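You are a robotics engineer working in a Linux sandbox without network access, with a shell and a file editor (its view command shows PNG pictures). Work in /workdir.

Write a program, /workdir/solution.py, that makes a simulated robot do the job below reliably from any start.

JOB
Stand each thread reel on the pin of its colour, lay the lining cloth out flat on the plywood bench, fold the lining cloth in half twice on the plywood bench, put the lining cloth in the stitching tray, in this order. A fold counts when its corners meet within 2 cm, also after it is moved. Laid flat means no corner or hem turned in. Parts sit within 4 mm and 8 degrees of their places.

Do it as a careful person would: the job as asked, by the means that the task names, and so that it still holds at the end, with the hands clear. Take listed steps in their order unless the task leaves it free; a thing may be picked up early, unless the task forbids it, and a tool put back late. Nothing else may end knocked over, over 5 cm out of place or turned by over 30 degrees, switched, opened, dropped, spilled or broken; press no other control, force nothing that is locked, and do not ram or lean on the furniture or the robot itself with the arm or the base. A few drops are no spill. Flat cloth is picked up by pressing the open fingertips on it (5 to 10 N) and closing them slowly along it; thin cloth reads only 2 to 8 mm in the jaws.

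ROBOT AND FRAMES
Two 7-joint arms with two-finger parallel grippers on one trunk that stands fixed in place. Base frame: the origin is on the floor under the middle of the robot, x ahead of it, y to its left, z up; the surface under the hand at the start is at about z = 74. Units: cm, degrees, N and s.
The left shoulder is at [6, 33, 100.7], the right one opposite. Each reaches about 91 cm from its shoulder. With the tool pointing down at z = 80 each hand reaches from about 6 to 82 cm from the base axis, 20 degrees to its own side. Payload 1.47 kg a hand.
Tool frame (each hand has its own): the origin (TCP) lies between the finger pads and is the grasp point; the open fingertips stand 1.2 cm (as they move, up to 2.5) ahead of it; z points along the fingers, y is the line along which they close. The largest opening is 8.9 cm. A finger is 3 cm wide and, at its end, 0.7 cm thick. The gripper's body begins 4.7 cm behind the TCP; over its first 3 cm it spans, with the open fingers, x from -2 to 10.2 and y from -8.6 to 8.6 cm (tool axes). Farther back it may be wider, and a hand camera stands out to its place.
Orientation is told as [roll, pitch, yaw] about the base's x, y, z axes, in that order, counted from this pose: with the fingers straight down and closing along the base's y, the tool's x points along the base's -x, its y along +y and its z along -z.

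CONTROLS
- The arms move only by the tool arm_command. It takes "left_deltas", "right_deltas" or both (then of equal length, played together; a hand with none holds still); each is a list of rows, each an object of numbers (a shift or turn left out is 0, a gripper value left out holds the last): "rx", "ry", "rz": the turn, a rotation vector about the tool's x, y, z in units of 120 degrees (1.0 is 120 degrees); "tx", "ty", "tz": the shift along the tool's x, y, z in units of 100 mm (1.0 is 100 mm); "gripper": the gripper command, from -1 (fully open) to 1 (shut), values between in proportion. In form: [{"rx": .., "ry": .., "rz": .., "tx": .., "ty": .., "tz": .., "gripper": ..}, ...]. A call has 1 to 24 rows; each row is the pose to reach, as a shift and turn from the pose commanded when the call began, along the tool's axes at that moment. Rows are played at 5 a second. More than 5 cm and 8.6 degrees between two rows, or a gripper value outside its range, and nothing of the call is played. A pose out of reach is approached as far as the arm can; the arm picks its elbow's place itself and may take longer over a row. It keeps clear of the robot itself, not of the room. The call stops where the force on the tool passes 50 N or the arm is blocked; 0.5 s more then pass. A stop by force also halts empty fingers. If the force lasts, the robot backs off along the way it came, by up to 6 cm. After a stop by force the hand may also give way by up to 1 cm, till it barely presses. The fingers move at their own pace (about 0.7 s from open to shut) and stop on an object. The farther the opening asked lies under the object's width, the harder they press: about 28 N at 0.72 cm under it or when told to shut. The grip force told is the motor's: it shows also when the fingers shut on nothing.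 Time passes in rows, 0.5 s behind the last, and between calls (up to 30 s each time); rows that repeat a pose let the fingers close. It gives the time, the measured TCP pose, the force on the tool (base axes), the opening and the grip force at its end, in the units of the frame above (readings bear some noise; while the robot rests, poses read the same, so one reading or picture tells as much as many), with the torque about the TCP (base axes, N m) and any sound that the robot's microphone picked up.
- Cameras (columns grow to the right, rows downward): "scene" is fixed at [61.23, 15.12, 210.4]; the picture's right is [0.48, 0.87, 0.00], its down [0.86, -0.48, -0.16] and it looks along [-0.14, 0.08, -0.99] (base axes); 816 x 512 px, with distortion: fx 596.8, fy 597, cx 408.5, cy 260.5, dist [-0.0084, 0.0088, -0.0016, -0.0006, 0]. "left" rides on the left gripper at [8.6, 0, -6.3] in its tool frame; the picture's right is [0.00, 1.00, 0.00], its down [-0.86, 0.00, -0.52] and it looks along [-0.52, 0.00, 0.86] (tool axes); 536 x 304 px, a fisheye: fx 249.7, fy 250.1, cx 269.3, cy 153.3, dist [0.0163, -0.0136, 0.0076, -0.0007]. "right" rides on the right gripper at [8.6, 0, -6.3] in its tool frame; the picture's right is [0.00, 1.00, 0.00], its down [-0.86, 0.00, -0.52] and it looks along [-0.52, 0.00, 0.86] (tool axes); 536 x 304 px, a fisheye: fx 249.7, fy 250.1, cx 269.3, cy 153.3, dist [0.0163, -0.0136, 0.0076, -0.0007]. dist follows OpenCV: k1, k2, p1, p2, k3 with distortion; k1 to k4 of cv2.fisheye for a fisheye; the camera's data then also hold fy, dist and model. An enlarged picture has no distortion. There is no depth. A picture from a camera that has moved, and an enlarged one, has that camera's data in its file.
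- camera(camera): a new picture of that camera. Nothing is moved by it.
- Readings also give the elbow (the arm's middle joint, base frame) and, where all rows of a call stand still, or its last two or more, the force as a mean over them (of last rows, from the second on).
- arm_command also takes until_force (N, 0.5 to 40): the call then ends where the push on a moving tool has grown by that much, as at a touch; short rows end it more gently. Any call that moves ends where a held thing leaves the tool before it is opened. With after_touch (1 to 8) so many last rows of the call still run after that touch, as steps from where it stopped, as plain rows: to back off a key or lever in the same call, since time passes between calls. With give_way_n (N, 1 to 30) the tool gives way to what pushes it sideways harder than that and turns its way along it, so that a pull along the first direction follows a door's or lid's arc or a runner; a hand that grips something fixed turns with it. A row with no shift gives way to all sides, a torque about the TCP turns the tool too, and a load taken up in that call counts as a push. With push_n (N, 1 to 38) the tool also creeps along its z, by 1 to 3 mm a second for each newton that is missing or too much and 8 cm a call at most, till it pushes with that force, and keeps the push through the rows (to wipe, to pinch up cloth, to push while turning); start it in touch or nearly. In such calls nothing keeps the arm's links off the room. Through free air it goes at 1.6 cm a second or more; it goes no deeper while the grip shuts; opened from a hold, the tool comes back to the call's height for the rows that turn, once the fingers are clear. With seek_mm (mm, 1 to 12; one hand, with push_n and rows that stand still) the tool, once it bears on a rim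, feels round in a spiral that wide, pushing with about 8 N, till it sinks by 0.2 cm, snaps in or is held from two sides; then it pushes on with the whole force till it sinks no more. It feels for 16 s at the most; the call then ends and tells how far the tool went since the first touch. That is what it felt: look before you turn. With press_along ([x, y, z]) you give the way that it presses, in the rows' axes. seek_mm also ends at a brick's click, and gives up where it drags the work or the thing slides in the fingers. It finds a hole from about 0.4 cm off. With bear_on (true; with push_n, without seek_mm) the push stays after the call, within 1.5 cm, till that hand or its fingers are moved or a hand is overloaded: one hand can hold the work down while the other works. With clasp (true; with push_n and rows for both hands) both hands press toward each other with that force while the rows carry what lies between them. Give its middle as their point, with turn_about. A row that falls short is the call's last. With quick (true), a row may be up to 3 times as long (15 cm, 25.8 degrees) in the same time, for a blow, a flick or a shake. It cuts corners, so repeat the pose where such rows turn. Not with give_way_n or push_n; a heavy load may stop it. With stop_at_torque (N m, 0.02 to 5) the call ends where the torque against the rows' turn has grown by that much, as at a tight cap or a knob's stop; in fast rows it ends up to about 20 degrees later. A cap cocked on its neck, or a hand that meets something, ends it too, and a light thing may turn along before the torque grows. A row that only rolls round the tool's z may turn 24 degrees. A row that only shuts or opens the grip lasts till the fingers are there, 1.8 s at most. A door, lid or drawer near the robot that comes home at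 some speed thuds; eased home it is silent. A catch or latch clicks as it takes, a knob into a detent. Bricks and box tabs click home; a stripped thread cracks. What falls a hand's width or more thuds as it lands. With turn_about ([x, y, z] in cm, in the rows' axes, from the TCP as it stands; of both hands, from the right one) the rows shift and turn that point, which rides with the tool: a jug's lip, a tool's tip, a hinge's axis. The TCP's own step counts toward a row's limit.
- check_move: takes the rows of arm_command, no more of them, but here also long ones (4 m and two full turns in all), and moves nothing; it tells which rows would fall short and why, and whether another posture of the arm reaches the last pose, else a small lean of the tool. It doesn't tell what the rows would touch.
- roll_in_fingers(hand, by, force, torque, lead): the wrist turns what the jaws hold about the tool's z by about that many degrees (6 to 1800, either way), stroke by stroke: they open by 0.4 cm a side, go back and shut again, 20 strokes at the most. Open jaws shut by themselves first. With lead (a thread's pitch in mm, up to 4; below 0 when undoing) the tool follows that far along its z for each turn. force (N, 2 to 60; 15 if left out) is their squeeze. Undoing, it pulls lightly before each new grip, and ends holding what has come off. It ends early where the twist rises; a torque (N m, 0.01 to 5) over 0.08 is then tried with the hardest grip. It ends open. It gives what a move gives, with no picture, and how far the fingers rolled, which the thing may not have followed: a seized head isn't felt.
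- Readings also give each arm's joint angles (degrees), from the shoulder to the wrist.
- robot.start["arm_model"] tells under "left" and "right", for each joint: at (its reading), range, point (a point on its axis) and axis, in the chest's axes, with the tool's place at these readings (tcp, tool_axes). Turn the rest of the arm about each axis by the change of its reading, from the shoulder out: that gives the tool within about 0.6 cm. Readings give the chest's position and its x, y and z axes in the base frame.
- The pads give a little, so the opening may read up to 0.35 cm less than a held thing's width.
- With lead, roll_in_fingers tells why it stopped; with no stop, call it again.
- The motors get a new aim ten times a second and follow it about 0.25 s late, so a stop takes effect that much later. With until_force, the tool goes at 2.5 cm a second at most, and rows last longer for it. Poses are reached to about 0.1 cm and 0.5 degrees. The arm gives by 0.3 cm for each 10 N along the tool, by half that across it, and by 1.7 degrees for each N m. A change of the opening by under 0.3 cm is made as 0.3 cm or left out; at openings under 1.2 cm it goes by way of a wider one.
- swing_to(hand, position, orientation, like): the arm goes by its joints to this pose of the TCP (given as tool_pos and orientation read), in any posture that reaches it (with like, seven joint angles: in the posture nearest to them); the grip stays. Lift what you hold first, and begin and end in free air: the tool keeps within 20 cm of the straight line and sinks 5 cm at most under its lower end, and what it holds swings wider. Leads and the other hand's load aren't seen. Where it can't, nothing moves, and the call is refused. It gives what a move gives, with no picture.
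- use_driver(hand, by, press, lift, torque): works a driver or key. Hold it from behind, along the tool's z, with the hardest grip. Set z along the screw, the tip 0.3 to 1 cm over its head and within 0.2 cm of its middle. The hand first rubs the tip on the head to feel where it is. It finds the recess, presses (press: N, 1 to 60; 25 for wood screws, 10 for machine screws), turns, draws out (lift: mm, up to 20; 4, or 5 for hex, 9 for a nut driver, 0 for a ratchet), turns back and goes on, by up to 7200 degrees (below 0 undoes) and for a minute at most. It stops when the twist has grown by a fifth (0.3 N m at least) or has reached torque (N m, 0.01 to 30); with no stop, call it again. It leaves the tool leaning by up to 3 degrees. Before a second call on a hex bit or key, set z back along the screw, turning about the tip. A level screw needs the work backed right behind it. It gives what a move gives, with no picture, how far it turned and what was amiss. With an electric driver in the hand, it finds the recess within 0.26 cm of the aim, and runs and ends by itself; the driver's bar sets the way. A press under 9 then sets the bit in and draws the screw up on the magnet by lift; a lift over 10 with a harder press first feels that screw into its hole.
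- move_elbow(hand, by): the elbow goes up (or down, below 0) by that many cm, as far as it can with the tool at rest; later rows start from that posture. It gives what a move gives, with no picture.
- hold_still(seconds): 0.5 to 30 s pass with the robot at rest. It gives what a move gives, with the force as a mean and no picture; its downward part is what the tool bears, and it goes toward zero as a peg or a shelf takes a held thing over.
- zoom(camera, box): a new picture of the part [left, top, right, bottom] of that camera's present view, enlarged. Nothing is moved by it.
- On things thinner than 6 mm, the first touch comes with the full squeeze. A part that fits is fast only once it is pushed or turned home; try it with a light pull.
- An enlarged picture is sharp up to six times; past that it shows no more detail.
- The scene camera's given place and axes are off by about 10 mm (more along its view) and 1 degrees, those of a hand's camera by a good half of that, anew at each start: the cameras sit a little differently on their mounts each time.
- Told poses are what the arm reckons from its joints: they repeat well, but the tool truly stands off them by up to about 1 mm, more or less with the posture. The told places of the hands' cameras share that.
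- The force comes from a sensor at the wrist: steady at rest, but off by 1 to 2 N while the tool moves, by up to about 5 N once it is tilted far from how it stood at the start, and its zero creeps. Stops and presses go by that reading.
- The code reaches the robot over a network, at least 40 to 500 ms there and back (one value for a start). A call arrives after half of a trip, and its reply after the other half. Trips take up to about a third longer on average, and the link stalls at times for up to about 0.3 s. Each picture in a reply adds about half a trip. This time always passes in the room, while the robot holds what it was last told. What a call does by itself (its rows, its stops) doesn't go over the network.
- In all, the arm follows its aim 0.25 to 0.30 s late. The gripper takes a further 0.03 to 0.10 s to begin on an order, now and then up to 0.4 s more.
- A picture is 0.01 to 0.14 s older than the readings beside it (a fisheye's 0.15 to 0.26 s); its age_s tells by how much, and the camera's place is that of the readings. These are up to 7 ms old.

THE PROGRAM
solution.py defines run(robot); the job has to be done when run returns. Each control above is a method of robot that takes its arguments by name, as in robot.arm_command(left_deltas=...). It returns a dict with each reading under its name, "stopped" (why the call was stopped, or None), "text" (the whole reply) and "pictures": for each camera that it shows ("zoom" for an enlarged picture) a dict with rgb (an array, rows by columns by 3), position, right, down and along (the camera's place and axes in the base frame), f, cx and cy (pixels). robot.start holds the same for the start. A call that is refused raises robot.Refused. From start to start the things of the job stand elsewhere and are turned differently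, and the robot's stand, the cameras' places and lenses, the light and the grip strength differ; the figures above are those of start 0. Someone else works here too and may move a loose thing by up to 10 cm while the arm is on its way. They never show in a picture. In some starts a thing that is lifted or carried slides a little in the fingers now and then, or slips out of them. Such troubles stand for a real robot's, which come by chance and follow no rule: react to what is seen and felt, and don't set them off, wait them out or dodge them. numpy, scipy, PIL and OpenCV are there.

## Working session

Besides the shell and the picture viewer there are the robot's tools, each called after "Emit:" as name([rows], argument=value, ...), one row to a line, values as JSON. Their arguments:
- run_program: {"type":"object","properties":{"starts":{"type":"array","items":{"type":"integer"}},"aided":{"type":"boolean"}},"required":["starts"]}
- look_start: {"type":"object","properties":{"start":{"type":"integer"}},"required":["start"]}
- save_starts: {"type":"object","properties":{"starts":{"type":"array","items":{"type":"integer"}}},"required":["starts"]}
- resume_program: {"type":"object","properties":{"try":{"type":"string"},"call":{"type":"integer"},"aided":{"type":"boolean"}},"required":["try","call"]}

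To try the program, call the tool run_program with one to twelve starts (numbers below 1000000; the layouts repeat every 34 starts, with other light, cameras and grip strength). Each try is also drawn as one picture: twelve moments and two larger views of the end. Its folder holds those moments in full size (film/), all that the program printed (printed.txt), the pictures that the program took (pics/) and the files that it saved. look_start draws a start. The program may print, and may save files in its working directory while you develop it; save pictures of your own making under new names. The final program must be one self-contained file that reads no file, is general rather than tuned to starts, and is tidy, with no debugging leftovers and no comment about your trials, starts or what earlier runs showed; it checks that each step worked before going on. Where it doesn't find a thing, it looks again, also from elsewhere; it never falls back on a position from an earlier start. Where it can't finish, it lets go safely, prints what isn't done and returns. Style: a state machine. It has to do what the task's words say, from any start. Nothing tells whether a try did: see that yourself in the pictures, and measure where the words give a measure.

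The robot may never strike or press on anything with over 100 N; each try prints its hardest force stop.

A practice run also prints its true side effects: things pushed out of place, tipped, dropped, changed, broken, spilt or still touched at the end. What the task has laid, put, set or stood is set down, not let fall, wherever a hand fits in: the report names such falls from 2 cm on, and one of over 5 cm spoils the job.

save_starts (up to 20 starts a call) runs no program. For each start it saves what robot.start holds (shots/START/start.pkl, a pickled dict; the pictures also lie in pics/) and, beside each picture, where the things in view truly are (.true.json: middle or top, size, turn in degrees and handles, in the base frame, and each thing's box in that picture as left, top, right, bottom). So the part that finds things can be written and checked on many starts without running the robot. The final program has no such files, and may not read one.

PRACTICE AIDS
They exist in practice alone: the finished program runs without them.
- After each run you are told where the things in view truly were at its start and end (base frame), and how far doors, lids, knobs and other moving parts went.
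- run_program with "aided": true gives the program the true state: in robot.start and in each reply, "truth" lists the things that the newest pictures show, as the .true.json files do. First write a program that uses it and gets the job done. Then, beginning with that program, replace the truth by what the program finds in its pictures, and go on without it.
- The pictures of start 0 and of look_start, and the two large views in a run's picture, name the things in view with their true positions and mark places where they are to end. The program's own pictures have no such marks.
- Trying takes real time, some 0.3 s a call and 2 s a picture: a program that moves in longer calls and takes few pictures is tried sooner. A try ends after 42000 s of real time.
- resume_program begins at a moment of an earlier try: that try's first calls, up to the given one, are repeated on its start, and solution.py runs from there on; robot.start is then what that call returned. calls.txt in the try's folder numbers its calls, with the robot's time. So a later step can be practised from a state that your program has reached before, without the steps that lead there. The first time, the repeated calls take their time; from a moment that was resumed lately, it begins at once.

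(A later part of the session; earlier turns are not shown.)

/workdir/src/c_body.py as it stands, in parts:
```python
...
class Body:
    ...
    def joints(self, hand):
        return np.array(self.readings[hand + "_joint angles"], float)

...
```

```bash
cd /workdir && cat src/b_arm.py src/e_outline.py
```

```text
# ---------------------------------------------------------------- arm model

# The stretched right arm, seen from its shoulder; the left one is its mirror image.
JOINT_POINTS = np.array([[0, 0, 0], [0, 0, 0], [0, 0, 29.3], [5.25, 0, 29.3],
                         [-2.5, 0, 63.55], [-2.5, 0, 63.55], [-10.1, 0, 73.25]])
TCP_POINT = np.array([-10.1, 0, 88.25])
JOINT_LOW = np.array([-168, -62, -168, 22, -168, -88, -168])
JOINT_HIGH = np.array([168, 112, 168, 172, 168, 170, 168])
# Balls that cover the links: link, middle, radius.
ARM_BALLS = np.array([
    [1, 0, 6, 0, 7], [1, 0, 5, 9, 6], [1, 0, 0, 17, 6], [2, 2, 1, 24, 6], [2, 5.25, 2, 29.3, 6],
    [3, 5.25, -7, 29.3, 6], [3, 1, -7, 34, 5.5], [3, -2.5, -4, 38, 5.5], [3, -2.5, 0, 42, 5.5],
    [4, -2.5, 0, 48, 5], [4, -2.5, -3.5, 54, 4], [4, -2.5, -6, 59, 4], [4, -2.5, -5, 63.55, 5],
    [5, -2.5, 0, 63.55, 5], [5, -2.5, 5, 63.55, 5], [5, -10.1, 4, 63.55, 5], [5, -10.1, 0, 64.5, 5],
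    [5, -10.1, 0, 70, 5]])
# Balls that cover the gripper and its camera, in the tool's frame.
HAND_BALLS = np.array([
    [0, 0, -13, 4.2], [0, 2.6, -9.5, 3], [0, -2.6, -9.5, 3], [0, 0, -6.7, 2.2],
    [5.5, 0, -12, 1.8], [8.8, 0, -10, 1.8], [9.0, 1.0, -7.0, 2.2], [9.0, -1.0, -7.0, 2.2], [-4, 0, -13, 3.2]])
# The same for a finger: x, out from its pad, back from its tip, radius.
FINGER_BALLS = np.array([
    [1.05, 0.35, 0.5, 0.55], [-1.05, 0.35, 0.5, 0.55], [0, 0.35, 0.5, 0.55],
    [0.9, 0.6, 1.9, 0.75], [-0.9, 0.6, 1.9, 0.75], [0.7, 0.9, 3.4, 1.0], [-0.7, 0.9, 3.4, 1.0],
    [0, 1.3, 4.9, 1.5], [0.9, 2.6, 6.2, 1.6], [-0.9, 2.6, 6.2, 1.6]])


@dataclass(frozen=True)
class Pose:
    """A tool pose. heading: the bearing of the camera's side with the fingers down.
    lean: the way in which the fingers are then tipped, as long as the angle in degrees."""
    pos: np.ndarray
    heading: float
    lean: tuple = (0.0, 0.0)

    @cached_property
    def axes(self):
        c, s = way(self.heading)
        upright = np.array([[c, s, 0.0], [s, -c, 0.0], [0.0, 0.0, -1.0]])
        return turning([self.lean[1], -self.lean[0], 0.0]) @ upright

    @staticmethod
    def tilted(pos, heading, tilt=0.0):
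        return Pose(np.asarray(pos, float), heading, tuple(tilt * way(heading)))

    @staticmethod
    def from_axes(pos, axes):
        lean = unit(axes[:2, 2]) * math.degrees(math.acos(np.clip(-axes[2, 2], -1, 1)))
        return Pose(np.asarray(pos, float), bearing(axes[:, 0] @ turning([lean[1], -lean[0], 0.0])), tuple(lean))

    def to(self, pos):
        return replace(self, pos=np.asarray(pos, float))

    def shifted(self, by):
        by = np.asarray(by, float)
        return self.to(self.pos + (by if len(by) == 3 else at(by, 0.0)))

    def raised(self, by):
        return self.shifted(by * UP)

    def at_height(self, z):
        return self.to(at(self.pos, z))

    def touching(self, point, opening=0.0):
        """The same turn, with the fingertips over a point and their lowest corner at its height."""
        x, y, z = self.axes.T
        return self.to(point + (1.5 * abs(x[2]) + (opening / 2 + 0.7) * abs(y[2])) * UP - tip_ahead(opening) * z)

    def turned(self, angle, about):
        """Turned about an upright line through a point."""
        turn = turning(angle * UP)
        return Pose(about + turn @ (self.pos - about), self.heading + angle, tuple(turn[:2, :2] @ self.lean))

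    def leaning(self, by):
        return replace(self, lean=tuple(np.add(self.lean, by)))

    @property
    def tips(self):
        return self.pos + tip_ahead(0.0) * self.axes[:, 2]

    def is_near(self, other):
        return length(self.pos - other.pos) < 1.0 and np.abs(self.axes - other.axes).max() < 0.2

    def blend(self, other, t):
        lean = np.array(self.lean) * (1 - t) + np.array(other.lean) * t
        return Pose(self.pos * (1 - t) + other.pos * t,
                    self.heading * (1 - t) + other.heading * t, tuple(lean))


def tip_ahead(opening):
    """How far the fingertips stand ahead of the TCP; they swing on links of 5.5 cm."""
    return np.sqrt(5.5 ** 2 - (np.asarray(opening) / 2 - 0.9) ** 2) - 3.0


class Arm:
    """Kinematics of one arm, for many postures (rows of joint angles) at once."""

    def __init__(self, hand, chest):
        self.side = SIDE[hand]
        self.shoulder = np.asarray(chest) + [6.0, 33.0 * self.side, 0.0]

    def outward(self, pos):
        return bearing(np.asarray(pos)[:2] - self.shoulder[:2])

    def unwound(self, pose, roll=0.0):
        """The same pose, with its heading within half a turn of where a roll of the wrist points."""
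        near = self.outward(pose.pos) + self.side * roll
        return replace(pose, heading=near + wrap(pose.heading - near))

    def links(self, joints):
        """Each link's turn and the place of its joint."""
        count = len(joints)
        turn = np.broadcast_to(np.eye(3), (count, 3, 3))
        place = np.broadcast_to(self.shoulder, (count, 3))
        turns, places = [], []
        for k in range(7):
            place = place + turn @ (JOINT_POINTS[k] - JOINT_POINTS[max(k - 1, 0)])
            angle = np.radians(joints[:, k]) * (1.0 if k % 2 else -self.side)
            a, b, fixed = (2, 0, 1) if k % 2 else (0, 1, 2)
            step = np.zeros((count, 3, 3))
            step[:, fixed, fixed] = 1.0
            step[:, a, a] = step[:, b, b] = np.cos(angle)
            step[:, b, a] = np.sin(angle)
            step[:, a, b] = -step[:, b, a]
            turn = turn @ step
            turns.append(turn)
            places.append(place)
        return np.stack(turns, 1), np.stack(places, 1)

    @staticmethod
    def tool(turns, places):
        return places[:, 6] + turns[:, 6] @ (TCP_POINT - JOINT_POINTS[6]), turns[:, 6] * [-1.0, -1.0, 1.0]

    def step_toward(self, joints, pos, axes, swivel=None):
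        """One least-motion step toward tool poses. With swivel (degrees, outward positive)
        the elbow is steered too. Returns the new joints and the miss before the step, in cm."""
        turns, places = self.links(joints)
        tcp, tool_axes = self.tool(turns, places)
        spin = np.where((np.arange(7) % 2 == 1)[:, None], turns[..., 1], -self.side * turns[..., 2])
        jacobian = np.concatenate([np.cross(spin, tcp[:, None] - places) / 50.0, spin], 2)
        twist = 0.5 * np.cross(tool_axes, axes, axis=1).sum(2)
        error = np.concatenate([(pos - tcp) / 50.0, twist], 1)
        miss = 50.0 * length(error)
        if swivel is not None:
            tips = np.cross(spin, spin[:, 3:4])[..., 2:] * (np.arange(7) < 3)[:, None]
            wanted = -self.side * np.sin(np.radians(swivel))
            jacobian = np.concatenate([jacobian, 0.3 * tips], 2)
            error = np.column_stack([error, 0.3 * (wanted - spin[:, 3, 2])])
        damping = 1e-4 + 0.05 * np.square(error).sum(1)
        normal = jacobian.transpose(0, 2, 1) @ jacobian + damping[:, None, None] * np.eye(error.shape[1])
        return joints + np.degrees(jacobian @ np.linalg.solve(normal, error[..., None]))[..., 0], miss

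    def wrist(self, pos, axes):
        """For tool poses: the way out from the shoulder, the tool's tilt that way, and how far out
        and up the wrist is."""
        back = pos - 24.7 * axes[..., 2] - self.shoulder
        out = unit(back[:, :2])
        tilt = np.arctan2((axes[:, :2, 2] * out).sum(1), -axes[:, 2, 2])
        return out, tilt, length(back[:, :2]) - 7.6 * np.cos(tilt), back[:, 2] - 7.6 * np.sin(tilt)

    def reaching(self, point, heading, lean=(0.0, 0.0)):
        """The pose with the shut fingertips at a point; it leans outward as far as the reach demands."""
        for more in range(0, 91, 6):
            pose = Pose(point, heading, lean).leaning(more * way(self.outward(point))).touching(point)
            if np.hypot(*self.wrist(pose.pos[None], pose.axes[None])[2:])[0] < 62.0:
                break
        return pose

    def solve(self, poses, swivel=0.0):
        """Elbow-up postures for poses, and which of them are reached within the joints' ranges."""
        pos = np.array([p.pos for p in poses])
        axes = np.array([p.axes for p in poses])
        out, tilt, radius, height = self.wrist(pos, axes)
        span = np.clip(np.hypot(radius, height), 12.0, 63.5)
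        upper, fore = 29.77, 35.12
        shoulder = np.degrees(np.arctan2(radius, height)
                              - np.arccos((upper ** 2 + span ** 2 - fore ** 2) / (2 * upper * span))) - 10.2
        elbow = 202.9 - np.degrees(np.arccos((upper ** 2 + fore ** 2 - span ** 2) / (2 * upper * fore)))
        facing = np.degrees(np.arctan2(out[:, 1], out[:, 0]))
        roll = wrap(np.array([p.heading for p in poses]) - facing)
        zero = np.zeros(len(poses))
        joints = np.column_stack([-self.side * facing, shoulder, zero, elbow, zero,
                                  180 - np.degrees(tilt) - shoulder - elbow, self.side * roll])
        for _ in range(14):
            joints, miss = self.step_toward(joints, pos, axes, swivel)
        return joints, (miss < 0.1) & self.in_range(joints)

    def follow(self, joints, paths):
        """The postures by which the arm follows paths (equally long lists of poses) from first
        postures, and which of the paths it can keep to."""
        postures, kept = [joints], np.ones(len(joints), bool)
        for poses in zip(*paths):
            pos, axes = np.array([p.pos for p in poses]), np.array([p.axes for p in poses])
            for _ in range(5):
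                joints, miss = self.step_toward(joints, pos, axes)
            postures.append(joints)
            kept &= (miss < 0.2) & self.in_range(joints)
        return np.stack(postures, 1), kept

    @staticmethod
    def in_range(joints):
        """Within the joints' ranges, and away from where shoulder or wrist lose a freedom."""
        sines, cosines = np.sin(np.radians(joints)) ** 2, np.cos(np.radians(joints)) ** 2
        return (((joints > JOINT_LOW) & (joints < JOINT_HIGH)).all(-1)
                & (sines[..., 1] + cosines[..., 2] > 0.25) & (sines[..., 5] + cosines[..., 4] > 0.15))

    def balls(self, joints, opening):
        """Middles and radii of the balls that cover arm, hand and fingers, in that order."""
        turns, places = self.links(joints)
        link = ARM_BALLS[:, 0].astype(int)
        offsets = ARM_BALLS[:, 1:4] * [1.0, -self.side, 1.0] - JOINT_POINTS[link]
        middles = places[:, link] + (turns[:, link] @ offsets[..., None])[..., 0]
        hand, radii = hand_balls(*self.tool(turns, places), opening)
        return np.concatenate([middles, hand], 1), np.concatenate([ARM_BALLS[:, 4], radii])


def hand_balls(pos, axes, opening):
    x, out, back, radius = FINGER_BALLS.T
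    fingers = [np.column_stack([x, s * (opening / 2 + out), tip_ahead(opening) - back, radius]) for s in (1, -1)]
    balls = np.vstack([HAND_BALLS, *fingers])
    return pos[:, None] + balls[:, :3] @ axes.transpose(0, 2, 1), balls[:, 3]


# ---------------------------------------------------------------- seeing the cloth

def cloth_share(seen):
    """From 0 beside the red cloth to 1 on it; a half on its edge."""
    return np.nan_to_num(np.clip(seen[..., 1] / 0.84, 0, 1) * (seen[..., 2] < 0.17 + 0.25 * seen[..., 1]))


def largest_patch(mask):
    labels, count = ndimage.label(ndimage.binary_opening(mask, iterations=2))
    if not count:
        return labels > 0
    patch = labels == 1 + np.bincount(labels.ravel())[1:].argmax()
    return ndimage.binary_fill_holes(ndimage.binary_dilation(patch, iterations=3, mask=mask))


def fit_line(points):
    """A point of the line through points, its way from first to last, and how far they stray from it."""
    middle = points.mean(0)
    _, spread, axes = np.linalg.svd(points - middle, full_matrices=False)
    return middle, axes[0] * np.sign(axes[0] @ (points[-1] - points[0]) + 1e-9), spread[1] / math.sqrt(len(points))


def crossing(a, a_way, b, b_way):
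    return a + a_way * ((b - a) @ across(b_way)) / (a_way @ across(b_way) + 1e-9)


@dataclass
class Tip:
    """A point of the cloth's outline that juts out. ways: along the outline, ahead and back.
    quality: from 0 to 1, how much it looks like a free corner of the cloth."""
    index: int
    point: np.ndarray
    ways: tuple
    quality: float


class Outline:
    """The cloth as a view shows it in the plan. rim: points around it, anticlockwise, STEP apart."""

    STEP = 0.25

    def __init__(self, view, low, high, z=BENCH_Z + CLOTH_THICKNESS):
        self.grid = Grid(low, high, 0.125)
        seen = cv2.GaussianBlur(np.nan_to_num(view.tones_at(self.grid.points(z))), (0, 0), 0.8)
        self.mask = largest_patch(cloth_share(seen) > 0.5)
        self.area = self.mask.sum() * self.grid.cell ** 2
        if self.area < 60.0:
            raise Setback("the lining cloth is not to be seen")
        contours, _ = cv2.findContours(self.mask.astype(np.uint8), cv2.RETR_EXTERNAL, cv2.CHAIN_APPROX_NONE)
        rim = ndimage.gaussian_filter1d(self.grid.place(max(contours, key=len)[:, 0, ::-1]), 1.0, axis=0, mode="wrap")
        run = np.concatenate([[0.0], np.cumsum(length(np.diff(rim, axis=0)))])
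        self.rim = np.column_stack([np.interp(np.arange(0.0, run[-1], self.STEP), run, line) for line in rim.T])
        self.depth = ndimage.distance_transform_edt(self.mask) * self.grid.cell
        lightness = seen[..., 0]
        self.creases = np.abs(cv2.GaussianBlur(lightness, (0, 0), 1.0) - cv2.GaussianBlur(lightness, (0, 0), 3.0))

    def stretch(self, index, start, end):
        """The rim's points between two distances along it from a point."""
        steps = np.linspace(start, end, round(abs(end - start) / self.STEP) + 1) / self.STEP
        return self.rim[(index + np.round(steps).astype(int)) % len(self.rim)]

    @cached_property
    def tips(self):
        ahead, back = unit(np.roll(self.rim, -8, 0) - self.rim), unit(self.rim - np.roll(self.rim, 8, 0))
        turn = np.degrees(np.arctan2((across(back.T).T * ahead).sum(1), (back * ahead).sum(1)))
        return [self.tip(k) for k in np.flatnonzero((turn > 30) & (turn == ndimage.maximum_filter1d(turn, 21, mode="wrap")))]

    def tip(self, index):
        (a, ahead, a_stray), (b, back, b_stray) = (fit_line(self.stretch(index, 0.75 * s, 5.0 * s)) for s in (1, -1))
        point = self.rim[index]
        angle = (bearing(back) - bearing(ahead)) % 360
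        blunt = length(crossing(a, ahead, b, back) - point)
        inside = point + Grid((0.0, 0.0), (6.0, 6.0), 0.25).points(0.0)[..., :2] @ np.array([ahead, back])
        inside = inside[self.grid.read(self.depth, inside) > 0.9]
        creased = np.mean(self.grid.read(self.creases, inside) > 0.02) if len(inside) else 1.0
        quality = (np.interp(angle, (15, 50, 78, 100, 125, 160), (0.5, 0.8, 1.0, 1.0, 0.3, 0.1))
                   * np.interp(blunt, (0.4, 1.2), (1.0, 0.5))
                   * np.interp(a_stray + b_stray, (0.08, 0.3), (1.0, 0.6))
                   * np.interp(creased, (0.02, 0.3), (1.0, 0.6)))
        return Tip(index, point, (ahead, back), float(quality))

    def worth(self, a, b):
        """How likely it is that the cloth falls open when it hangs from two tips: most of all if
        a whole edge runs from the one to the other."""
        apart = length(a.point - b.point)
        run = self.STEP * min((a.index - b.index) % len(self.rim), (b.index - a.index) % len(self.rim))
        whole = max(np.interp(run - side, (-9.0, -1.0, 1.0, 5.0), (0.0, 1.0, 1.0, 0.0)) * weight
                    for side, weight in zip(CLOTH_SIDES, (1.0, 0.85)))
        straight = np.interp(apart / run, (0.82, 0.95, 0.99), (0.0, 0.8, 1.0))
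        return (a.quality + b.quality + min(a.quality, b.quality)) * (0.4 + whole * straight) * min(apart / 32.0, 1.0)

    @cached_property
    def corners(self):
        """Those of the four-sided figure that fits the rim, anticlockwise."""
        corners = cv2.boxPoints(cv2.minAreaRect(self.rim.astype(np.float32))).astype(float)
        for tolerance in (3.0, 1.0):
            sides = []
            for a, b in zip(corners, np.roll(corners, -1, 0)):
                along, off = Frame(a, bearing(b - a)).local(self.rim).T
                near = (np.abs(off) < tolerance) & (along > tolerance) & (along < length(b - a) - tolerance)
                sides.append(fit_line(self.rim[near])[:2] if near.sum() > 20 else (a, unit(b - a)))
            corners = np.array([crossing(*sides[k - 1], *sides[k]) for k in range(4)])
        return corners

    def whole_corners(self):
        """Where the corners of a nearly flat cloth would be if none of it were turned in, each
        with the ways of its edges. What is missing is put on the more creased side."""
        box = cv2.boxPoints(cv2.minAreaRect(self.rim.astype(np.float32))).astype(float)
        frame = Frame(box.mean(0), bearing(box[1] - box[0]))
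        half = np.abs(frame.local(box[0]))
        cells = np.argwhere((self.creases > 0.02) & (self.depth > 0.9))
        creases = frame.local(self.grid.place(cells))
        ends = np.array([[(creases[:, k] * sign > half[k] - 7.0).sum() + 20.0 for k in (0, 1)] for sign in (-1, 1)]) ** 2
        sizes = min((np.array(CLOTH_SIDES)[::k] for k in (1, -1)),
                    key=lambda sizes: 10 * np.maximum(2 * half - sizes - 1.5, 0).sum() + np.abs(sizes - 2 * half) @ (1 - ends.sum(0) / ends.sum()))
        missing = np.maximum(sizes - 2 * half, 0.0) * ends / ends.sum(0)
        (a, b), (c, d) = -half - missing[0], half + missing[1]
        whole = frame.place([(a, b), (c, b), (c, d), (a, d)])
        if np.abs(np.sort(self.sides) - np.repeat(CLOTH_SIDES, 2)).max() < 0.8:
            whole = self.corners
        return [(whole[k], unit(whole[k - 3] - whole[k]), unit(whole[k - 1] - whole[k]), length(whole[k - 3] - whole[k]))
                for k in range(4)]

    def shortfall(self, point):
        """The way from a point to the cloth; none if it is on it."""
        inside = cv2.pointPolygonTest(self.rim.astype(np.float32), tuple(map(float, point)), False) > 0
        return (self.rim[length(self.rim - point).argmin()] - point) * (not inside)

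    @property
    def sides(self):
        return length(np.roll(self.corners, -1, 0) - self.corners)

    @property
    def unevenness(self):
        """How far the rim and its four-sided figure are apart at the most."""
        figure = self.corners.astype(np.float32)
        return max(max(abs(cv2.pointPolygonTest(figure, tuple(point), True)) for point in self.rim[::2]),
                   length(self.rim[:, None] - self.corners).min(0).max())
```

```bash
cd /workdir && cat src/f_world.py; cat exp/dbg.py exp/quick.py exp/x3.py
```

```text
# ---------------------------------------------------------------- the workplace

HAND_CAMERA, HAND_CAMERA_AIM = np.array([8.6, 0.0, -6.3]), unit([-0.42, 0.0, 0.91])
TRAVEL_Z = 91.0


class Workplace:
    """What is known of the bench and the things on it, and the ways to look at them."""

    def __init__(self, body):
        self.body = body
        pictures = body.robot.start["pictures"]
        self.cameras = {name: Camera(name, pictures[name]) for name in ("scene", *HANDS)}
        self.first_views = [self.view(name, pictures[name]) for name in self.cameras]
        self.corner = find_bench(self.first_views)
        self.doubt = 2.0
        self.tray = self.board = None
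        self.standing, self.seated, self.heap = {}, set(), []
        self.parkings = {}

    @property
    def bounds(self):
        return self.corner, self.corner + [BENCH_DEPTH, BENCH_WIDTH]

    def pin(self, colour):
        return self.tray.place(PINS[COLOURS.index(colour)])

    def seat(self, colour):
        """Where the top of a reel is on its pin."""
        return at(self.pin(colour), SEATED_TOP_Z)

    def reel_tops(self, but=None):
        tops = {**self.standing, **{colour: self.seat(colour) for colour in self.seated}}
        return [top for colour, top in tops.items() if colour != but]

    def ground(self, xy):
        """The height of what a reel stands on at a place."""
        if (np.abs(self.tray.local(xy)) < TRAY_HALF).all():
            return DISC_Z if self.tray.local(xy)[1] > PIN_ROW - 3.4 else TRAY_FLOOR_Z
        on_board = self.board and (np.abs(self.board.local(xy)) < BOARD_HALF).all()
        return BENCH_Z + BOARD_THICKNESS if on_board else BENCH_Z

    def furniture(self):
        """The walls along the bench's left and far edges, the shelf on struts over its far right
        corner, the robot's own stand and all that is behind it."""
        (_, right), (far, left) = self.bounds
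        return [block((50.0, left + 50.3), (200.0, 50.0), rounding=self.doubt),
                block((far + 50.0, 0.0), (50.0, 200.0), rounding=self.doubt),
                block((far, right), (28.5, 35.0), 130.0, 113.5, rounding=self.doubt),
                *[block((far, right + aside), (out, 1.0), 130.0, low, rounding=self.doubt)
                  for aside in (3.2, 31.7) for out, low in ((8.0, 103.0), (15.0, 107.0), (22.0, 110.5))],
                block((4.0, 0.0), (11.5, 48.0), BENCH_Z + 1.0),
                block((-5.0, 0.0), rounding=3.0),
                block((-67.0, 0.0), (50.0, 200.0))]

    def blocks(self, but=None):
        """All that the hands must keep off, but for one reel."""
        blocks = self.furniture() + self.heap
        blocks += [block(top, top=top[2], rounding=REEL_RADIUS) for top in self.reel_tops(but)]
        blocks += [block(pin, top=PIN_TOP_Z, rounding=0.3) for pin in self.tray.place(PINS)] + self.board_blocks()
        x, y = np.subtract(TRAY_HALF, 0.5)
        for middle, half in (((x, 0), (0, y)), ((-x, 0), (0, y)), ((0, -y), (x, 0)), ((0, y), (x, 0))):
            blocks.append(block(self.tray.place(middle), half, TRAY_RIM_Z, yaw=self.tray.yaw, rounding=0.5))
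        return blocks + [block(self.pin("white"), (x, 3.4), DISC_Z, yaw=self.tray.yaw)]

    def board_blocks(self):
        board = self.board
        return [block(board.centre, BOARD_HALF, BENCH_Z + BOARD_THICKNESS, yaw=board.yaw)] if board else []

    def in_tray(self, points):
        return (np.abs(self.tray.local(points) - TRAY_BAY) < np.add(TRAY_BAY_HALF, 0.5)).all()

    def overall(self, height=86.0):
        """The furniture, and a layer over the whole bench that covers whatever may be on it."""
        return self.furniture() + [block(np.mean(self.bounds, 0), (BENCH_DEPTH / 2, BENCH_WIDTH / 2), height)]

    def go(self, route):
        self.body.travel(route, self.overall())

    def view(self, name, picture):
        body = self.body
        arms = [body.arm[h].balls(body.joints(h)[None], body.opening(h)) for h in HANDS]
        return View(self.cameras[name], picture, [ball for middles, radii in arms for ball in zip(middles[0], radii)])

    def look(self, name):
        return self.view(name, self.body.call("camera", camera=name)["pictures"][name])

    def look_closer(self, points):
        """An enlarged picture of the scene that covers some points."""
        whole = self.first_views[0]
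        pixels = whole.pixels(points, anywhere=True).reshape(-1, 2)
        low = np.clip(pixels.min(0), 0, whole.size - 60)
        box = [int(v) for v in (*low, *np.clip(pixels.max(0), low + 60, whole.size))]
        return self.view("scene", self.body.call("zoom", camera="scene", box=box)["pictures"]["zoom"])

    def nearer_hand(self, point):
        return min(HANDS, key=lambda hand: length(point[:2] - self.body.arm[hand].shoulder[:2]))

    def look_at(self, hand, target, turn=0.0, tilt=25.0, distance=28.0):
        """Points a hand's camera at a target, as nearly from the asked side as the arm can."""
        outward = self.body.arm[hand].outward(target)
        options = []
        for t, lean, far in itertools.product(range(-100, 101, 20), (0, 12, 25, 40, 55), (0, 5, 12)):
            pose = Pose.tilted(target, outward + t, lean)
            pose = pose.shifted(-pose.axes @ (HAND_CAMERA + (distance + far) * HAND_CAMERA_AIM))
            behind = max(0.0, self.corner[0] - pose.pos[0])
            options.append((abs(t - turn) + abs(lean - tilt) + 4 * far + 10 * behind, [pose]))
        self.go(self.body.best_route(hand, options, MAX_OPENING, self.overall()))
        return self.look(hand)

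    def parking(self, hand):
        """A place on a hand's own side, out of the other's way and the scene camera's view."""
        if (hand, self.doubt) not in self.parkings:
            arm, options = self.body.arm[hand], []
            for facing, reach, z in itertools.product(range(-20, 61, 10), (25, 30, 36), (95, 101)):
                pos = at(arm.shoulder[:2] + reach * way(SIDE[hand] * facing), z)
                options.append((2 * abs(reach - 30) - z / 3 - facing, [Pose.tilted(pos, SIDE[hand] * (facing - 15))]))
            lane = Grid(self.corner + [2.0, 20.0], self.corner + [50.0, 97.0], 1.5).points(BENCH_Z)

            def price(route):
                middles, radii = arm.balls(route.postures, PINCH_OPENING)
                view = View(self.cameras["scene"], self.first_views[0].picture, zip(middles[0], radii))
                return route.price + 3 * view.hidden(lane).sum()

            routes = self.body.routes(hand, options, MAX_OPENING, self.overall())
            self.parkings[hand, self.doubt] = min(routes, key=lambda route: (route.room < 0, price(route)))
        return self.parkings[hand, self.doubt]

    def park(self, hand):
        route = self.parking(hand)
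        if length(self.body.pose(hand).pos - route.keys[0].pos) > 1.0:
            self.go(route)

    def loose_tops(self, view, reach=200.0):
        """The reel tops over the bench in a view but for those at the pins, which a pin on a pale disc may feign."""
        low, high = np.clip(view.position[:2] + [[-reach], [reach]], *self.bounds)
        pins = self.tray.place(PINS)
        return [(top, colour) for top, colour in find_reel_tops(view, low - 1.0, high + 1.0)
                if length(pins - view.slid(top, DISC_Z)[:2]).min() > DISC_RADIUS
                and length(pins - view.slid(top, SEATED_TOP_Z)[:2]).min() > REEL_RADIUS]

    def calibrate(self, views):
        """Adjusts the cameras and the places of tray and reels till all their lines of sight meet."""
        tops = [(view, top, colour) for view in views for top, colour in self.loose_tops(view)]
        named = [(top, colour) for view, top, colour in tops if colour and length(top - view.position) < 70.0]
        reels = {colour: np.median([top for top, c in named if c == colour], 0) for _, colour in named}
        sightings = []
        for view in views:
            tray = find_tray(view, self.tray.centre - 30.0, self.tray.centre + 30.0)
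            seen = {COLOURS.index(colour): disc for colour, disc in (find_discs(view, tray) if tray else {}).items()}
            for k, guess in enumerate(reels.values(), len(PINS)):
                near = min((top for v, top, _ in tops if v is view), key=lambda t: length(t - guess), default=guess + 9)
                if length(near - guess) < (4.5 if view.camera.name == "scene" else 3.0):
                    seen[k] = near
            if seen:
                sightings.append((view, list(seen), view.pixels(list(seen.values()), anywhere=True)))
        doubts = np.concatenate([camera.doubt for camera in self.cameras.values()])

        def misses(unknowns, heights, height_doubt, tolerance):
            errors, tray, places = np.split(unknowns, [len(doubts), len(doubts) + 3])
            for camera, error in zip(self.cameras.values(), errors.reshape(3, -1)):
                camera.error = error
            self.tray, self.standing = Frame(tray[:2], tray[2]), dict(zip(reels, places.reshape(-1, 3)))
            marks = np.vstack([at(self.tray.place(PINS), DISC_Z), places.reshape(-1, 3)])
            off = np.vstack([view.pixels(marks[seen], anywhere=True) - pixels for view, seen, pixels in sightings]) / 0.5
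            off /= np.sqrt(1 + length(off) / tolerance + (length(off) / (3 * tolerance)) ** 2)[:, None]
            return np.concatenate([errors / doubts, (places[2::3] - heights) / height_doubt, off.ravel()])

        unknowns = np.concatenate([0 * doubts, self.tray.centre, [self.tray.yaw], *reels.values()])
        for height_doubt, tolerance in ((0.5, 20.0), (0.03, 3.0)):
            heights = np.array([self.ground(self.standing.get(c, reels[c])) + REEL_HEIGHT for c in reels])
            unknowns = least_squares(misses, unknowns, args=(heights, height_doubt, tolerance), max_nfev=10).x
            misses(unknowns, heights, height_doubt, tolerance)
            self.board = find_board([v for v in views if v.camera.name != "right"], *self.bounds, self.tray)
        self.corner, self.doubt = find_bench(self.first_views + views[-1:]), 0.0

    def fit_tray(self, middles):
        """Moves the tray so that its pins are under the middles of their colours."""
        if middles:
            own = np.array([PINS[COLOURS.index(colour)] for colour in middles])
            seen = np.array(list(middles.values()))[:, :2]
            yaw = bearing((own[:, 0] - own[:, 0].mean()) @ seen) if len(middles) > 2 else self.tray.yaw
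            self.tray = Frame(seen.mean(0) - Frame(np.zeros(2), yaw).place(own.mean(0)), yaw)

    def note_tray(self, view):
        """Brings the tray's place up to date. Returns the free discs and the seated tops that show."""
        def marks(tray):
            tops = find_seated(view, tray)
            discs = {c: middle for c, middle in find_discs(view, tray).items() if c not in self.seated | set(tops)}
            return len(discs) + len(tops), tray, discs, tops

        found = marks(self.tray)
        if found[0] < 3:
            middle = self.pin("white")
            rough = find_tray(view, middle - 28.0, middle + 28.0, self.seated, self.tray.yaw + np.arange(-60, 61, 2))
            found = max(found, marks(rough or self.tray), key=lambda option: option[0])
        _, self.tray, discs, tops = found
        self.fit_tray({**discs, **tops})
        return discs, tops

    def note_reels(self, view):
        """Brings the places of the standing reels in a hand's view up to date. Returns their colours."""
        seen = set()
        for top, colour in self.loose_tops(view, 26.0):
            z = self.ground(top) + REEL_HEIGHT
            if gaps(at(top, BENCH_Z), self.heap) > 2.0 or top[2] < z + 0.7:
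                top = view.slid(top, z)
            lost = set(COLOURS) - self.seated - set(self.standing)
            known = [c for c, old in self.standing.items() if length((top - old)[:2]) < 2.4]
            if known and colour not in lost:
                colour = known[0]
            elif len(lost) == 1 and not colour:
                colour, = lost
            if colour and colour not in self.seated | seen:
                self.standing = {c: old for c, old in self.standing.items() if c not in known} | {colour: top}
                seen.add(colour)
        return seen

    def note_heap(self, view):
        """Covers the cloth with blocks that grow higher toward its middle."""
        grid = Grid(*self.bounds, 0.5)
        inside = ndimage.distance_transform_edt(largest_patch(cloth_share(view.tones_at(grid.points(76.0))) > 0.5))
        cells = np.argwhere(inside[::7, ::7] > 1) * 7
        self.heap = [block(grid.place(cell), top=min(83.0, 77.5 + 0.6 * inside[tuple(cell)]), rounding=2.0)
                     for cell in cells]

    def cloth_outline(self):
        for hand in HANDS:
            self.park(hand)
        grid = Grid(self.bounds[0] - 4.0, self.bounds[1], 0.5)
        points = grid.points(BENCH_Z)
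        scene = self.look("scene")
        self.note_tray(scene)
        points = points[largest_patch(cloth_share(scene.tones_at(points)) > 0.5)]
        if not len(points):
            raise Setback("the lining cloth is not to be seen")
        view = self.look_closer(points[::5, None] + at(4.0 * spokes(8), 0.0))
        return Outline(view, points.min(0) - 4.0, points.max(0) + 4.0, self.ground(points.mean(0)) + CLOTH_THICKNESS)


import time as _time, json as _json, traceback as _tb
np.set_printoptions(precision=2,suppress=True,linewidth=200)
_t0=_time.time()
_log=open('log.txt','w')
_n=[0]
LIMIT=[3300,900]
class _Watchdog(BaseException): pass
_states=[0]; _cloth=[0]
def log(*a): print(*a,file=_log,flush=True)
def truth(b,name): return [t for t in b.readings.get('truth',[]) if t['name']==name]
def cloth_truth(b):
    c=truth(b,'lining cloth')
    return c[0] if c else None
_jl=open('joints.jsonl','w')
_call=Body.call
def _logged(self,control,**a):
    if _time.time()-_t0>LIMIT[0] or _n[0]>LIMIT[1]:
        log('WATCHDOG'); raise _Watchdog()
    _n[0]+=1; before={h:self.joints(h) for h in HANDS}
    try: r=_call(self,control,**a)
    except self.robot.Refused as e:
        log(f'  #{_n[0]} REFUSED',e); raise
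    _jl.write(_json.dumps({'n':_n[0],'control':control,'args':a,**{k:v for k,v in r.items() if k not in('pictures',)}})+'\n'); _jl.flush()
    if control in('camera','zoom'):
        log(f"  #{_n[0]} {control} {a['camera']}")
        for p in r['pictures'].values(): p['n']=_n[0]
        return r
    s=f"  #{_n[0]} [{r.get('time_s',0):.1f}s real {_time.time()-_t0:.0f} cpu {_time.process_time():.0f}] {control[:5]} { {k:v for k,v in a.items() if isinstance(v,(int,float))} or ''}"
    for h in HANDS:
        if h+'_deltas' in a or a.get('hand')==h:
            p=self.pose(h); s+=f" {h[0].upper()} {p.pos} h{p.heading:.0f} l{np.round(p.lean)} w{self.opening(h)} F{self.force(h)}"
            if 'like' in a: s+=f" dq {np.abs(self.joints(h)-before[h]).max():.0f} off {np.abs(self.joints(h)-a['like']).max():.1f}"
    log(s)
    ex=[l for l in r['text'].split('\n') if not l.startswith(('left_','right_','chest','time_s','left joints','right joints','taken','stops so far','hardest'))]
    if ex: log('       ',' '.join(ex)[:260])
    c=cloth_truth(self)
    if c and _cloth[0] and control=='arm_command': log('      C',' '.join(','.join(map(str,p)) for p in c['own_corners']),c['lies_open'],c['top_z'])
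    return r
Body.call=_logged
_enter=Job.enter
def _entered(self,state):
    _states[0]+=1
    if _states[0]>600 or _time.time()-_t0>LIMIT[0]:
        log('WATCHDOG'); raise _Watchdog()
    log('STATE',state.__name__,*([self.colour,self.hand,self.tilt,self.spot] if 'reel' in state.__name__ else []))
    try: nxt=_enter(self,state)
    except (Setback,self.body.robot.Refused) as e:
        log('SETBACK',e); raise
    except Exception:
        log('CRASH',_tb.format_exc()); raise
    if state.__name__=='begin_cloth': _cloth[0]=1
    if state.__name__=='look_at_cloth':
        o=self.cloth; c=cloth_truth(self.body)
        log(f'  LOOK #{_n[0]} area {o.area:.0f} sides {o.sides} uneven {o.unevenness:.1f} folds {self.folds} closed {np.round(self.closed,1).tolist()} stuck {self.tries["stuck"]}',c and (c['lies_open'],c['own_corners']))
    if state.__name__ in('survey','begin_cloth'):
        p=self.place
        for c in p.cameras.values(): log('CAM',c.name,c.error)
        log('PLACE',p.corner,p.tray,p.board,p.standing)
        _json.dump({'cams':{c.name:[c.error.tolist(),c.wood.tolist()] for c in p.cameras.values()},'corner':p.corner.tolist(),'tray':[*p.tray.centre,p.tray.yaw],'board':p.board and [*p.board.centre,p.board.yaw]},open('calib.json','w'))
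    if state.__name__=='find_reel': log('  LYING',self.lying,self.place.standing.get(self.colour))
    if self.body.readings.get('truth') and 'reel' in state.__name__ and state.__name__ not in('choose_reel','plan_reel'):
        log('  TRUTH',[(*t['centre'],t['tilt']) for t in truth(self.body,'thread reel')])
    return nxt
Job.enter=_entered
_pinch=Job.pinch
def _pinched(self,grips):
    _pinch(self,grips)
    for h,(p,t) in grips.items(): log(f'  PINCH {h} spot {p.spot} in {bearing(p.sweep):.0f} layers {p.layers} ridge {p.step is None} open {p.opening} F {p.force} h{t.heading:.0f} lean {np.round(t.lean)} -> w {self.body.opening(h)}')
Job.pinch=_pinched
_stroke=Job.stroke
def _stroked(self,grips):
    for h,(p,t) in grips.items(): log(f'  SPREAD {h} spot {p.spot} in {bearing(p.sweep):.0f} open {p.opening:.1f} F {p.force} h{t.heading:.0f} lean {np.round(t.lean)}')
    _stroke(self,grips)
Job.stroke=_stroked
_letgo=Job.let_cloth_go
def _letgone(self,grips,iron):
    w=getattr(self,'way_laid',None)
    log(f'  LETGO iron {iron} flip {self.turning_over} wanted_away {self.away}',w and f'width {w[1]:.1f} away {w[2]} drag {w[3]} yaw {w[0].yaw}',*[f'{h} {p.spot} h{t.heading:.0f} l{np.round(t.lean)}' for h,(p,t) in grips.items()])
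    _letgo(self,grips,iron)
Job.let_cloth_go=_letgone
_run=run
def run(robot):
    try: _run(robot)
    except _Watchdog: print('WATCHDOG')

# practice only: stand the loose reels aside instead of pinning them
def _choose(self):
    p=self.place
    for c in COLOURS:
        if self.tries[c]<8 and (c not in p.standing or p.standing[c][1]<p.board.centre[1]-5):
            self.colour=c; self.tries[c]+=1
            if c not in p.standing: return self.find_reel
            for tilt in GRIP_TILTS:
                if not self.reel_route('left',p.standing[c],tilt,REEL_OPENING): continue
                for x in (52,58,46,64,40):
                    s=at([x,p.board.centre[1]+10],79.6)
                    if min(length(s[:2]-t[:2]) for t in p.standing.values())>5 and self.reel_route('left',s,tilt,REEL_OPENING):
                        self.hand,self.tilt,self.spot='left',tilt,s; return self.take_reel
            return self.choose_reel
    return self.begin_cloth
_choose.__name__='choose_reel'
Job.choose_reel=_choose

LIMIT[:]=[3300,1500]
_rng=np.random.default_rng()
def draw():
    c=lambda *a:float(_rng.choice(a))
    P.update(opening=(c(4.5,5.),c(5.,6.,7.)),force=(8.,c(10,14)),lean=(c(0,30),c(0,30)),drag=(c(0,1.5),c(0,1.5)),
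             depth=c(2.5,3.5),even=bool(c(0,0,1)),carryforce=c(8,12),lift=[(5.8,4.6),(5.2,4.6),(6.3,4.8)][int(c(0,1,2))],
             heap=[(4.,5.5),(5.2,4.6)][int(c(0,0,1))],laydrag=c(2,6),letforce=c(2,4),spread=c(2,5))
    log('PARAM',P)
draw()
_look=Job.look_at_cloth
def _look2(self):
    n=_look(self)
    if n is None: self.folds_tried,self.smoothed,n=0,False,self.lift_cloth
    draw()
    return n
_look2.__name__='look_at_cloth'
Job.look_at_cloth=_look2
```

```bash
cd /workdir && cat dev/dry.py dev/dry3.py dev/dry4.py dev/cs.py dev/sp.py dev/looks.py; python - <<'E'
import json
for l in open('runs/011_start10/joints.jsonl'):
    d=json.loads(l)
last=d
print([t for t in last.get('truth',[]) if 'cloth' in t['name']])
E
```

```text
"""runs solution.py's fold state on a kinematic mock with a fake flat cloth"""
from mock import *
import mock
os.makedirs('/workdir/tmp/dry',exist_ok=True); os.chdir('/workdir/tmp/dry')
G={'__name__':'__main__'}; exec(compile(open('/workdir/solution.py').read(),'solution.py','exec'),G)
class M(Mock):
    def reply(s): return {**s.r,'text':'','pictures':{}}
    def swing_to(s,**a): Mock.swing_to(s,**a); s.fix(); return s.reply()
    def fix(s):
        for k,v in s.r.items():
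            if isinstance(v,np.ndarray): s.r[k]=v.tolist()
    def hold_still(s,seconds): return s.reply()
    def camera(s,camera): return {**s.reply(),'pictures':s.start['pictures']}
    def arm_command(s,**a):
        for h in HANDS:
            q=np.array([s.r[h+'_joint angles']],float); arm=s.arm[h]; p,A=arm.tool(*arm.links(q))
            for r in a.get(h+'_deltas',[]):
                for _ in range(6): q,_m=arm.step_toward(q,p+A@(10*np.array([r['tx'],r['ty'],r['tz']])),A@turning(120*np.array([r['rx'],r['ry'],r['rz']])))
                if 'gripper' in r: s.r[h+'_width']=max(s.held,(1-r['gripper'])*4.45)
            s.set(h,q[0])
        s.fix(); return s.reply()
def dry_job(n,held=.2):
    m=M(n); m.held=held; j=G['Job'](m); p=j.place; _,_,q=true_job(n)
    p.tray,p.board,p.seated=q.tray,q.board,set(COLOURS); p.corner=np.array(thing(m.T,'plywood bench')[0]['top'][:2])-[39.5,58.25];p.doubt=0
    f=j.places_to_lay(37.1)[0]; C=at(f.place([[0,18.5],[0,-18.5],[43,-18.5],[43,18.5]]),74.1)
    m.r['truth']=[dict(name='lining cloth',own_corners=C.tolist(),lies_open=1,top_z=74.3)]
    return m,j,p,C
if __name__=='__main__':
    m,j,p,C=dry_job(1); print(j.fold_cloth()); print(open('trials.jsonl').read()[:900])
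from dry import *
import types
for n in map(int,sys.argv[1:]):
    m,j,p,C=dry_job(n,.4); C=C[:,:2]; out=[n]; t0=time.process_time()
    j.cloth=types.SimpleNamespace(corners=C); j.folds=0
    for h in HANDS: p.park(h)
    try:
        pass
        for f in (0,1):
            for h in HANDS: p.park(h)
            pr,R=j.plan_fold(C,f)
            if not R: out.append('NOFOLD'); break
            j.plan_fold=lambda *a:(pr,R); j.fold_cloth(); del j.plan_fold
            a,b=[r.keys[-3].tips[:2] for r in R]; half=length(a-b)/2+2; hang=R[0].keys[2].tips[2]-75
            C=Frame((a+b)/2,bearing(j.fold_way)).place([(-1.5,-half),(hang-1.5,-half),(hang-1.5,half),(-1.5,half)])
            out.append(f'f{f} {pr:.0f} in{bearing(R[0].note[0].sweep):.0f} way{bearing(j.fold_way):.0f} {2*half:.0f}x{hang:.0f}')
            j.cloth.corners=C; j.folds=f+1
        else:
            for h in HANDS: p.park(h)
            r=j.carry_route(C,j.fold_way); out.append(f'carry {r and (r.hand,round(r.price))}'); j.carry_cloth()
    except G['Setback'] as e: out.append(repr(e))
    print(*out,f'{time.process_time()-t0:.0f}s',sep=' | ',flush=True)
"""lift+lay / smooth on recorded looks: dry4.py NNN starts"""
from dry import *
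from lib import run_views
for st in sys.argv[2:]:
    run=f'{sys.argv[1]}_start{st}'; V=run_views(run)
    for l in open(f'/workdir/runs/{run}/log.txt'):
        mm=re.match(r'  LOOK #(\d+) area (\d+)',l)
        if not mm: continue
        n=max(k for k in V.ns if k<=int(mm.group(1)) and V.J[k]['control']=='zoom'); v=V[n]
        m,j,p,C=dry_job(int(st)%34); t0=time.process_time()
        for h in HANDS: p.park(h)
        g=Grid((15,-70),(105,70),.5); Q=g.points(74.2); Q=Q[largest_patch(cloth_share(v.tones_at(Q))>.5)][:,:2]
        j.cloth=G['Outline'](v,Q.min(0)-4,Q.max(0)+4); out=[st,n,mm.group(2)]
        try:
            if j.nearly_flat():
                S=list(j.smoothing()); k=G['_n'][0]; sp=[]; j.spread=lambda g:sp.append(g); j.smooth_cloth(); del j.spread
                out.append(f'smooth {len(sp)}/{len(S)} '+' '.join(f'{bearing(s.sweep):.0f}:{s.opening:.0f}' for s in S))
                for h in HANDS: p.park(h)
            at_=j.body.attempt
            def att(*legs,**o):
                if o.get('until_force')==2.5: legs=[{h:j.body.pose(h).shifted([0,SIDE[h]*2.]) for h in HANDS}]
                return at_(*legs,**o)
            j.body.attempt=att
            j.lift_cloth(); out.append('lift '+' '.join(f'{bearing(g[0].sweep):.0f}' for g in j.holding.values()))
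            j.spread=lambda g:out.append('lay '+' '.join(f'{x[0].spot.round()} {bearing(x[0].sweep):.0f} t{length(x[1].lean):.0f}' for x in g.values())); j.lay_cloth()
        except G['Setback'] as e: out.append(repr(e))
        print(*out,f'{time.process_time()-t0:.0f}s',sep=' | ',flush=True)
"""cloth story: cs.py NNN [starts]"""
import sys,re,glob,numpy as np,itertools,ast
def meet(C,f):
    d=lambda i,j:np.linalg.norm(C[i]-C[j])
    if f==1: return '/'.join(f'{x:.1f}' for x in min([(d(0,1),d(2,3)),(d(0,3),d(1,2))],key=sum))
    return f'{max(d(i,j) for i,j in itertools.combinations(range(4),2)):.1f}'
for d in sorted(glob.glob(f'/workdir/runs/{sys.argv[1]}_start*'),key=lambda d:int(d.split('start')[-1])):
    if len(sys.argv)>2 and d.split('start')[-1] not in sys.argv[2:]: continue
    o=[];on=0;n=0;t=''
    for l in open(d+'/log.txt'):
        m=re.match(r'  #(\d+)(?: \[([\d.]+)s real (\d+))?',l)
        if m:
            n=m.group(1)
            if m.group(2): t=f'{float(m.group(2)):.0f}s/{m.group(3)}'
        if l.startswith('STATE begin_cloth'): on=1; o.append(f'[{t}]'); continue
        if not on: continue
        if l.startswith('STATE'):
            s=l.split()[1]
            if s not in('look_at_cloth','lay_cloth'): o.append(s.replace('_cloth','').upper() if s!='lift_cloth' else 'L')
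        elif l.startswith('  PINCH') and 'layers 1 ridge False' not in l: o.append('w'+l.split()[-1])
        elif l.startswith('SETBACK'): o.append(f'!#{n}({l[8:].strip()[:48]})')
        elif l.startswith(('CRASH','WATCHDOG')): o.append(l.strip()[:8])
        elif l.startswith('  LOOK'):
            m=re.search(r'area (\d+).*uneven ([\d.]+) folds (\w+)',l); s=f'<{n} a{m.group(1)} u{m.group(2)} f{m.group(3)[0]}'
            k=re.search(r'\(([\d.]+), (\[\[.*\]\])\)',l)
            if k and o[-1][0]=='w':
                C=np.array(ast.literal_eval(k.group(2))); s+=' M'+meet(C,1 if float(k.group(1))>.38 else 2)
            elif k and m.group(3)=='0': s+=' z'+','.join(f'{p[2]-74.1:.1f}' for p in ast.literal_eval(k.group(2)))
            o.append(s+'>')
    print(d.split('start')[-1]+':',' '.join(o),f'[{t}]')
import re,glob,sys,numpy as np
rows=[]
for d in sorted(glob.glob(f'/workdir/runs/{sys.argv[1]}_start*')):
    st=None;C=None;cur=None
    for l in open(d+'/log.txt'):
        if l.startswith('STATE'): st=l.split()[1]
        if l.startswith('      C '):
            C=np.array([[float(x) for x in p.split(',')] for p in l.split()[1:5]])
            if cur:
                cur['n']+=1
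                if cur['n']==2:
                    k=np.argmin(np.linalg.norm(cur['C'][:,:2]-cur['tip'],axis=1)); dv=C[k,:2]-cur['C'][k,:2]
                    others=np.linalg.norm(np.delete(C-cur['C'],k,0)[:,:2],axis=1).min()
                    rows.append((cur['C'][k,2],np.linalg.norm(cur['C'][k,:2]-cur['tip']),-dv@cur['w'],C[k,2],cur['op'],cur['F'],others)); cur=None
        m=re.match(r'  SPREAD \w+ spot \[(.*?)\] in (-?\d+) open ([\d.]+) F ([\d.]+)',l)
        if m and st=='smooth_cloth':
            s=np.array(m.group(1).split(),float); a=np.radians(float(m.group(2))); w=np.array([np.cos(a),np.sin(a)]); op=float(m.group(3))
            cur=dict(C=C,w=w,tip=s-op*w,op=op,F=float(m.group(4)),n=0)
R=np.array(rows)
for name,m in(('low z<=74.1',R[:,0]<=74.11),('74.2-74.5',(R[:,0]>74.11)&(R[:,0]<74.55)),('high',R[:,0]>74.55)):
    print(name,m.sum()); X=R[m]; X=X[np.argsort(X[:,1])]
    print('  '.join(f'{r[1]:.1f}:{r[2]:+.1f}'+(f'^{r[3]-74.1:.1f}' if r[3]>74.25 else '') for r in X))
"""montage of the outline pictures: looks.py NNN starts... [min=area]"""
from lib import *
from PIL import Image
args=[a for a in sys.argv[2:] if '=' not in a]; kw=dict(a.split('=') for a in sys.argv[2:] if '=' in a)
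S=int(kw.get('size',330)); C=int(kw.get('cols',6)); ims=[]
for d in sorted(glob.glob(f'/workdir/runs/{sys.argv[1]}_start*'),key=lambda d:int(d.split('start')[-1])):
    run=os.path.basename(d); st=run.split('start')[-1]
    if args and st not in args: continue
    V=None
    for l in open(d+'/log.txt'):
        m=re.match(r'  LOOK #(\d+) area (\d+).*uneven ([\d.]+) folds (\w+)',l)
        if not m: continue
        if 'f' in kw and m.group(4)[0] not in kw['f'] and int(m.group(2))<int(kw.get('min',9999)): continue
        V=V or run_views(run); n=max(k for k in V.ns if k<=int(m.group(1)) and V.J[k]['control']=='zoom'); v=V[n]
        g=Grid((15,-70),(105,70),.5); P=g.points(74.2); P=P[largest_patch(cloth_share(v.tones_at(P))>.5)][:,:2]
        c=(P.min(0)+P.max(0))/2; h=(P.max(0)-P.min(0)).max()/2+3
        g=Grid(c-h,c+h,2*h/S); px=np.nan_to_num(v.pixels(g.points(74.2)),nan=-5).astype(np.float32)
        im=cv2.remap(v.rgb,px,None,cv2.INTER_LINEAR)[:S,:S].copy()
        for t in V.J[n].get('truth',[]):
            if t['name']=='lining cloth':
                for p in t['own_corners']: cv2.circle(im,tuple(((np.array(p[:2])-g.low)/g.cell).astype(int)[::-1].tolist()),3,(0,255,255),1)
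        im=np.ascontiguousarray(im[::-1,::-1]); cv2.putText(im,f'{st}#{n} f{m.group(4)[0]} u{m.group(3)}',(3,14),0,.5,(0,0,255),1); ims.append(im)
ims=ims[int(kw.get('skip',0)):][:int(kw.get('n',30))]
while len(ims)%C: ims.append(ims[0]*0)
Image.fromarray(np.vstack([np.hstack(ims[i:i+C]) for i in range(0,len(ims),C)])).save('/workdir/tmp/a.png'); print(len(ims))
[{'name': 'lining cloth', 'centre': [54.9, 12.7, 76.4], 'corners': [[75.2, -4.0, 74.1], [67.6, 31.7, 74.5], [43.6, 32.0, 84.1], [43.7, -4.7, 84.6]], 'top_z': 86.0, 'own_corners': [[43.6, 32.0, 84.1], [43.9, -4.5, 83.0], [75.2, -4.0, 74.1], [67.6, 31.7, 74.5]], 'lies_open': 0.63}]
```

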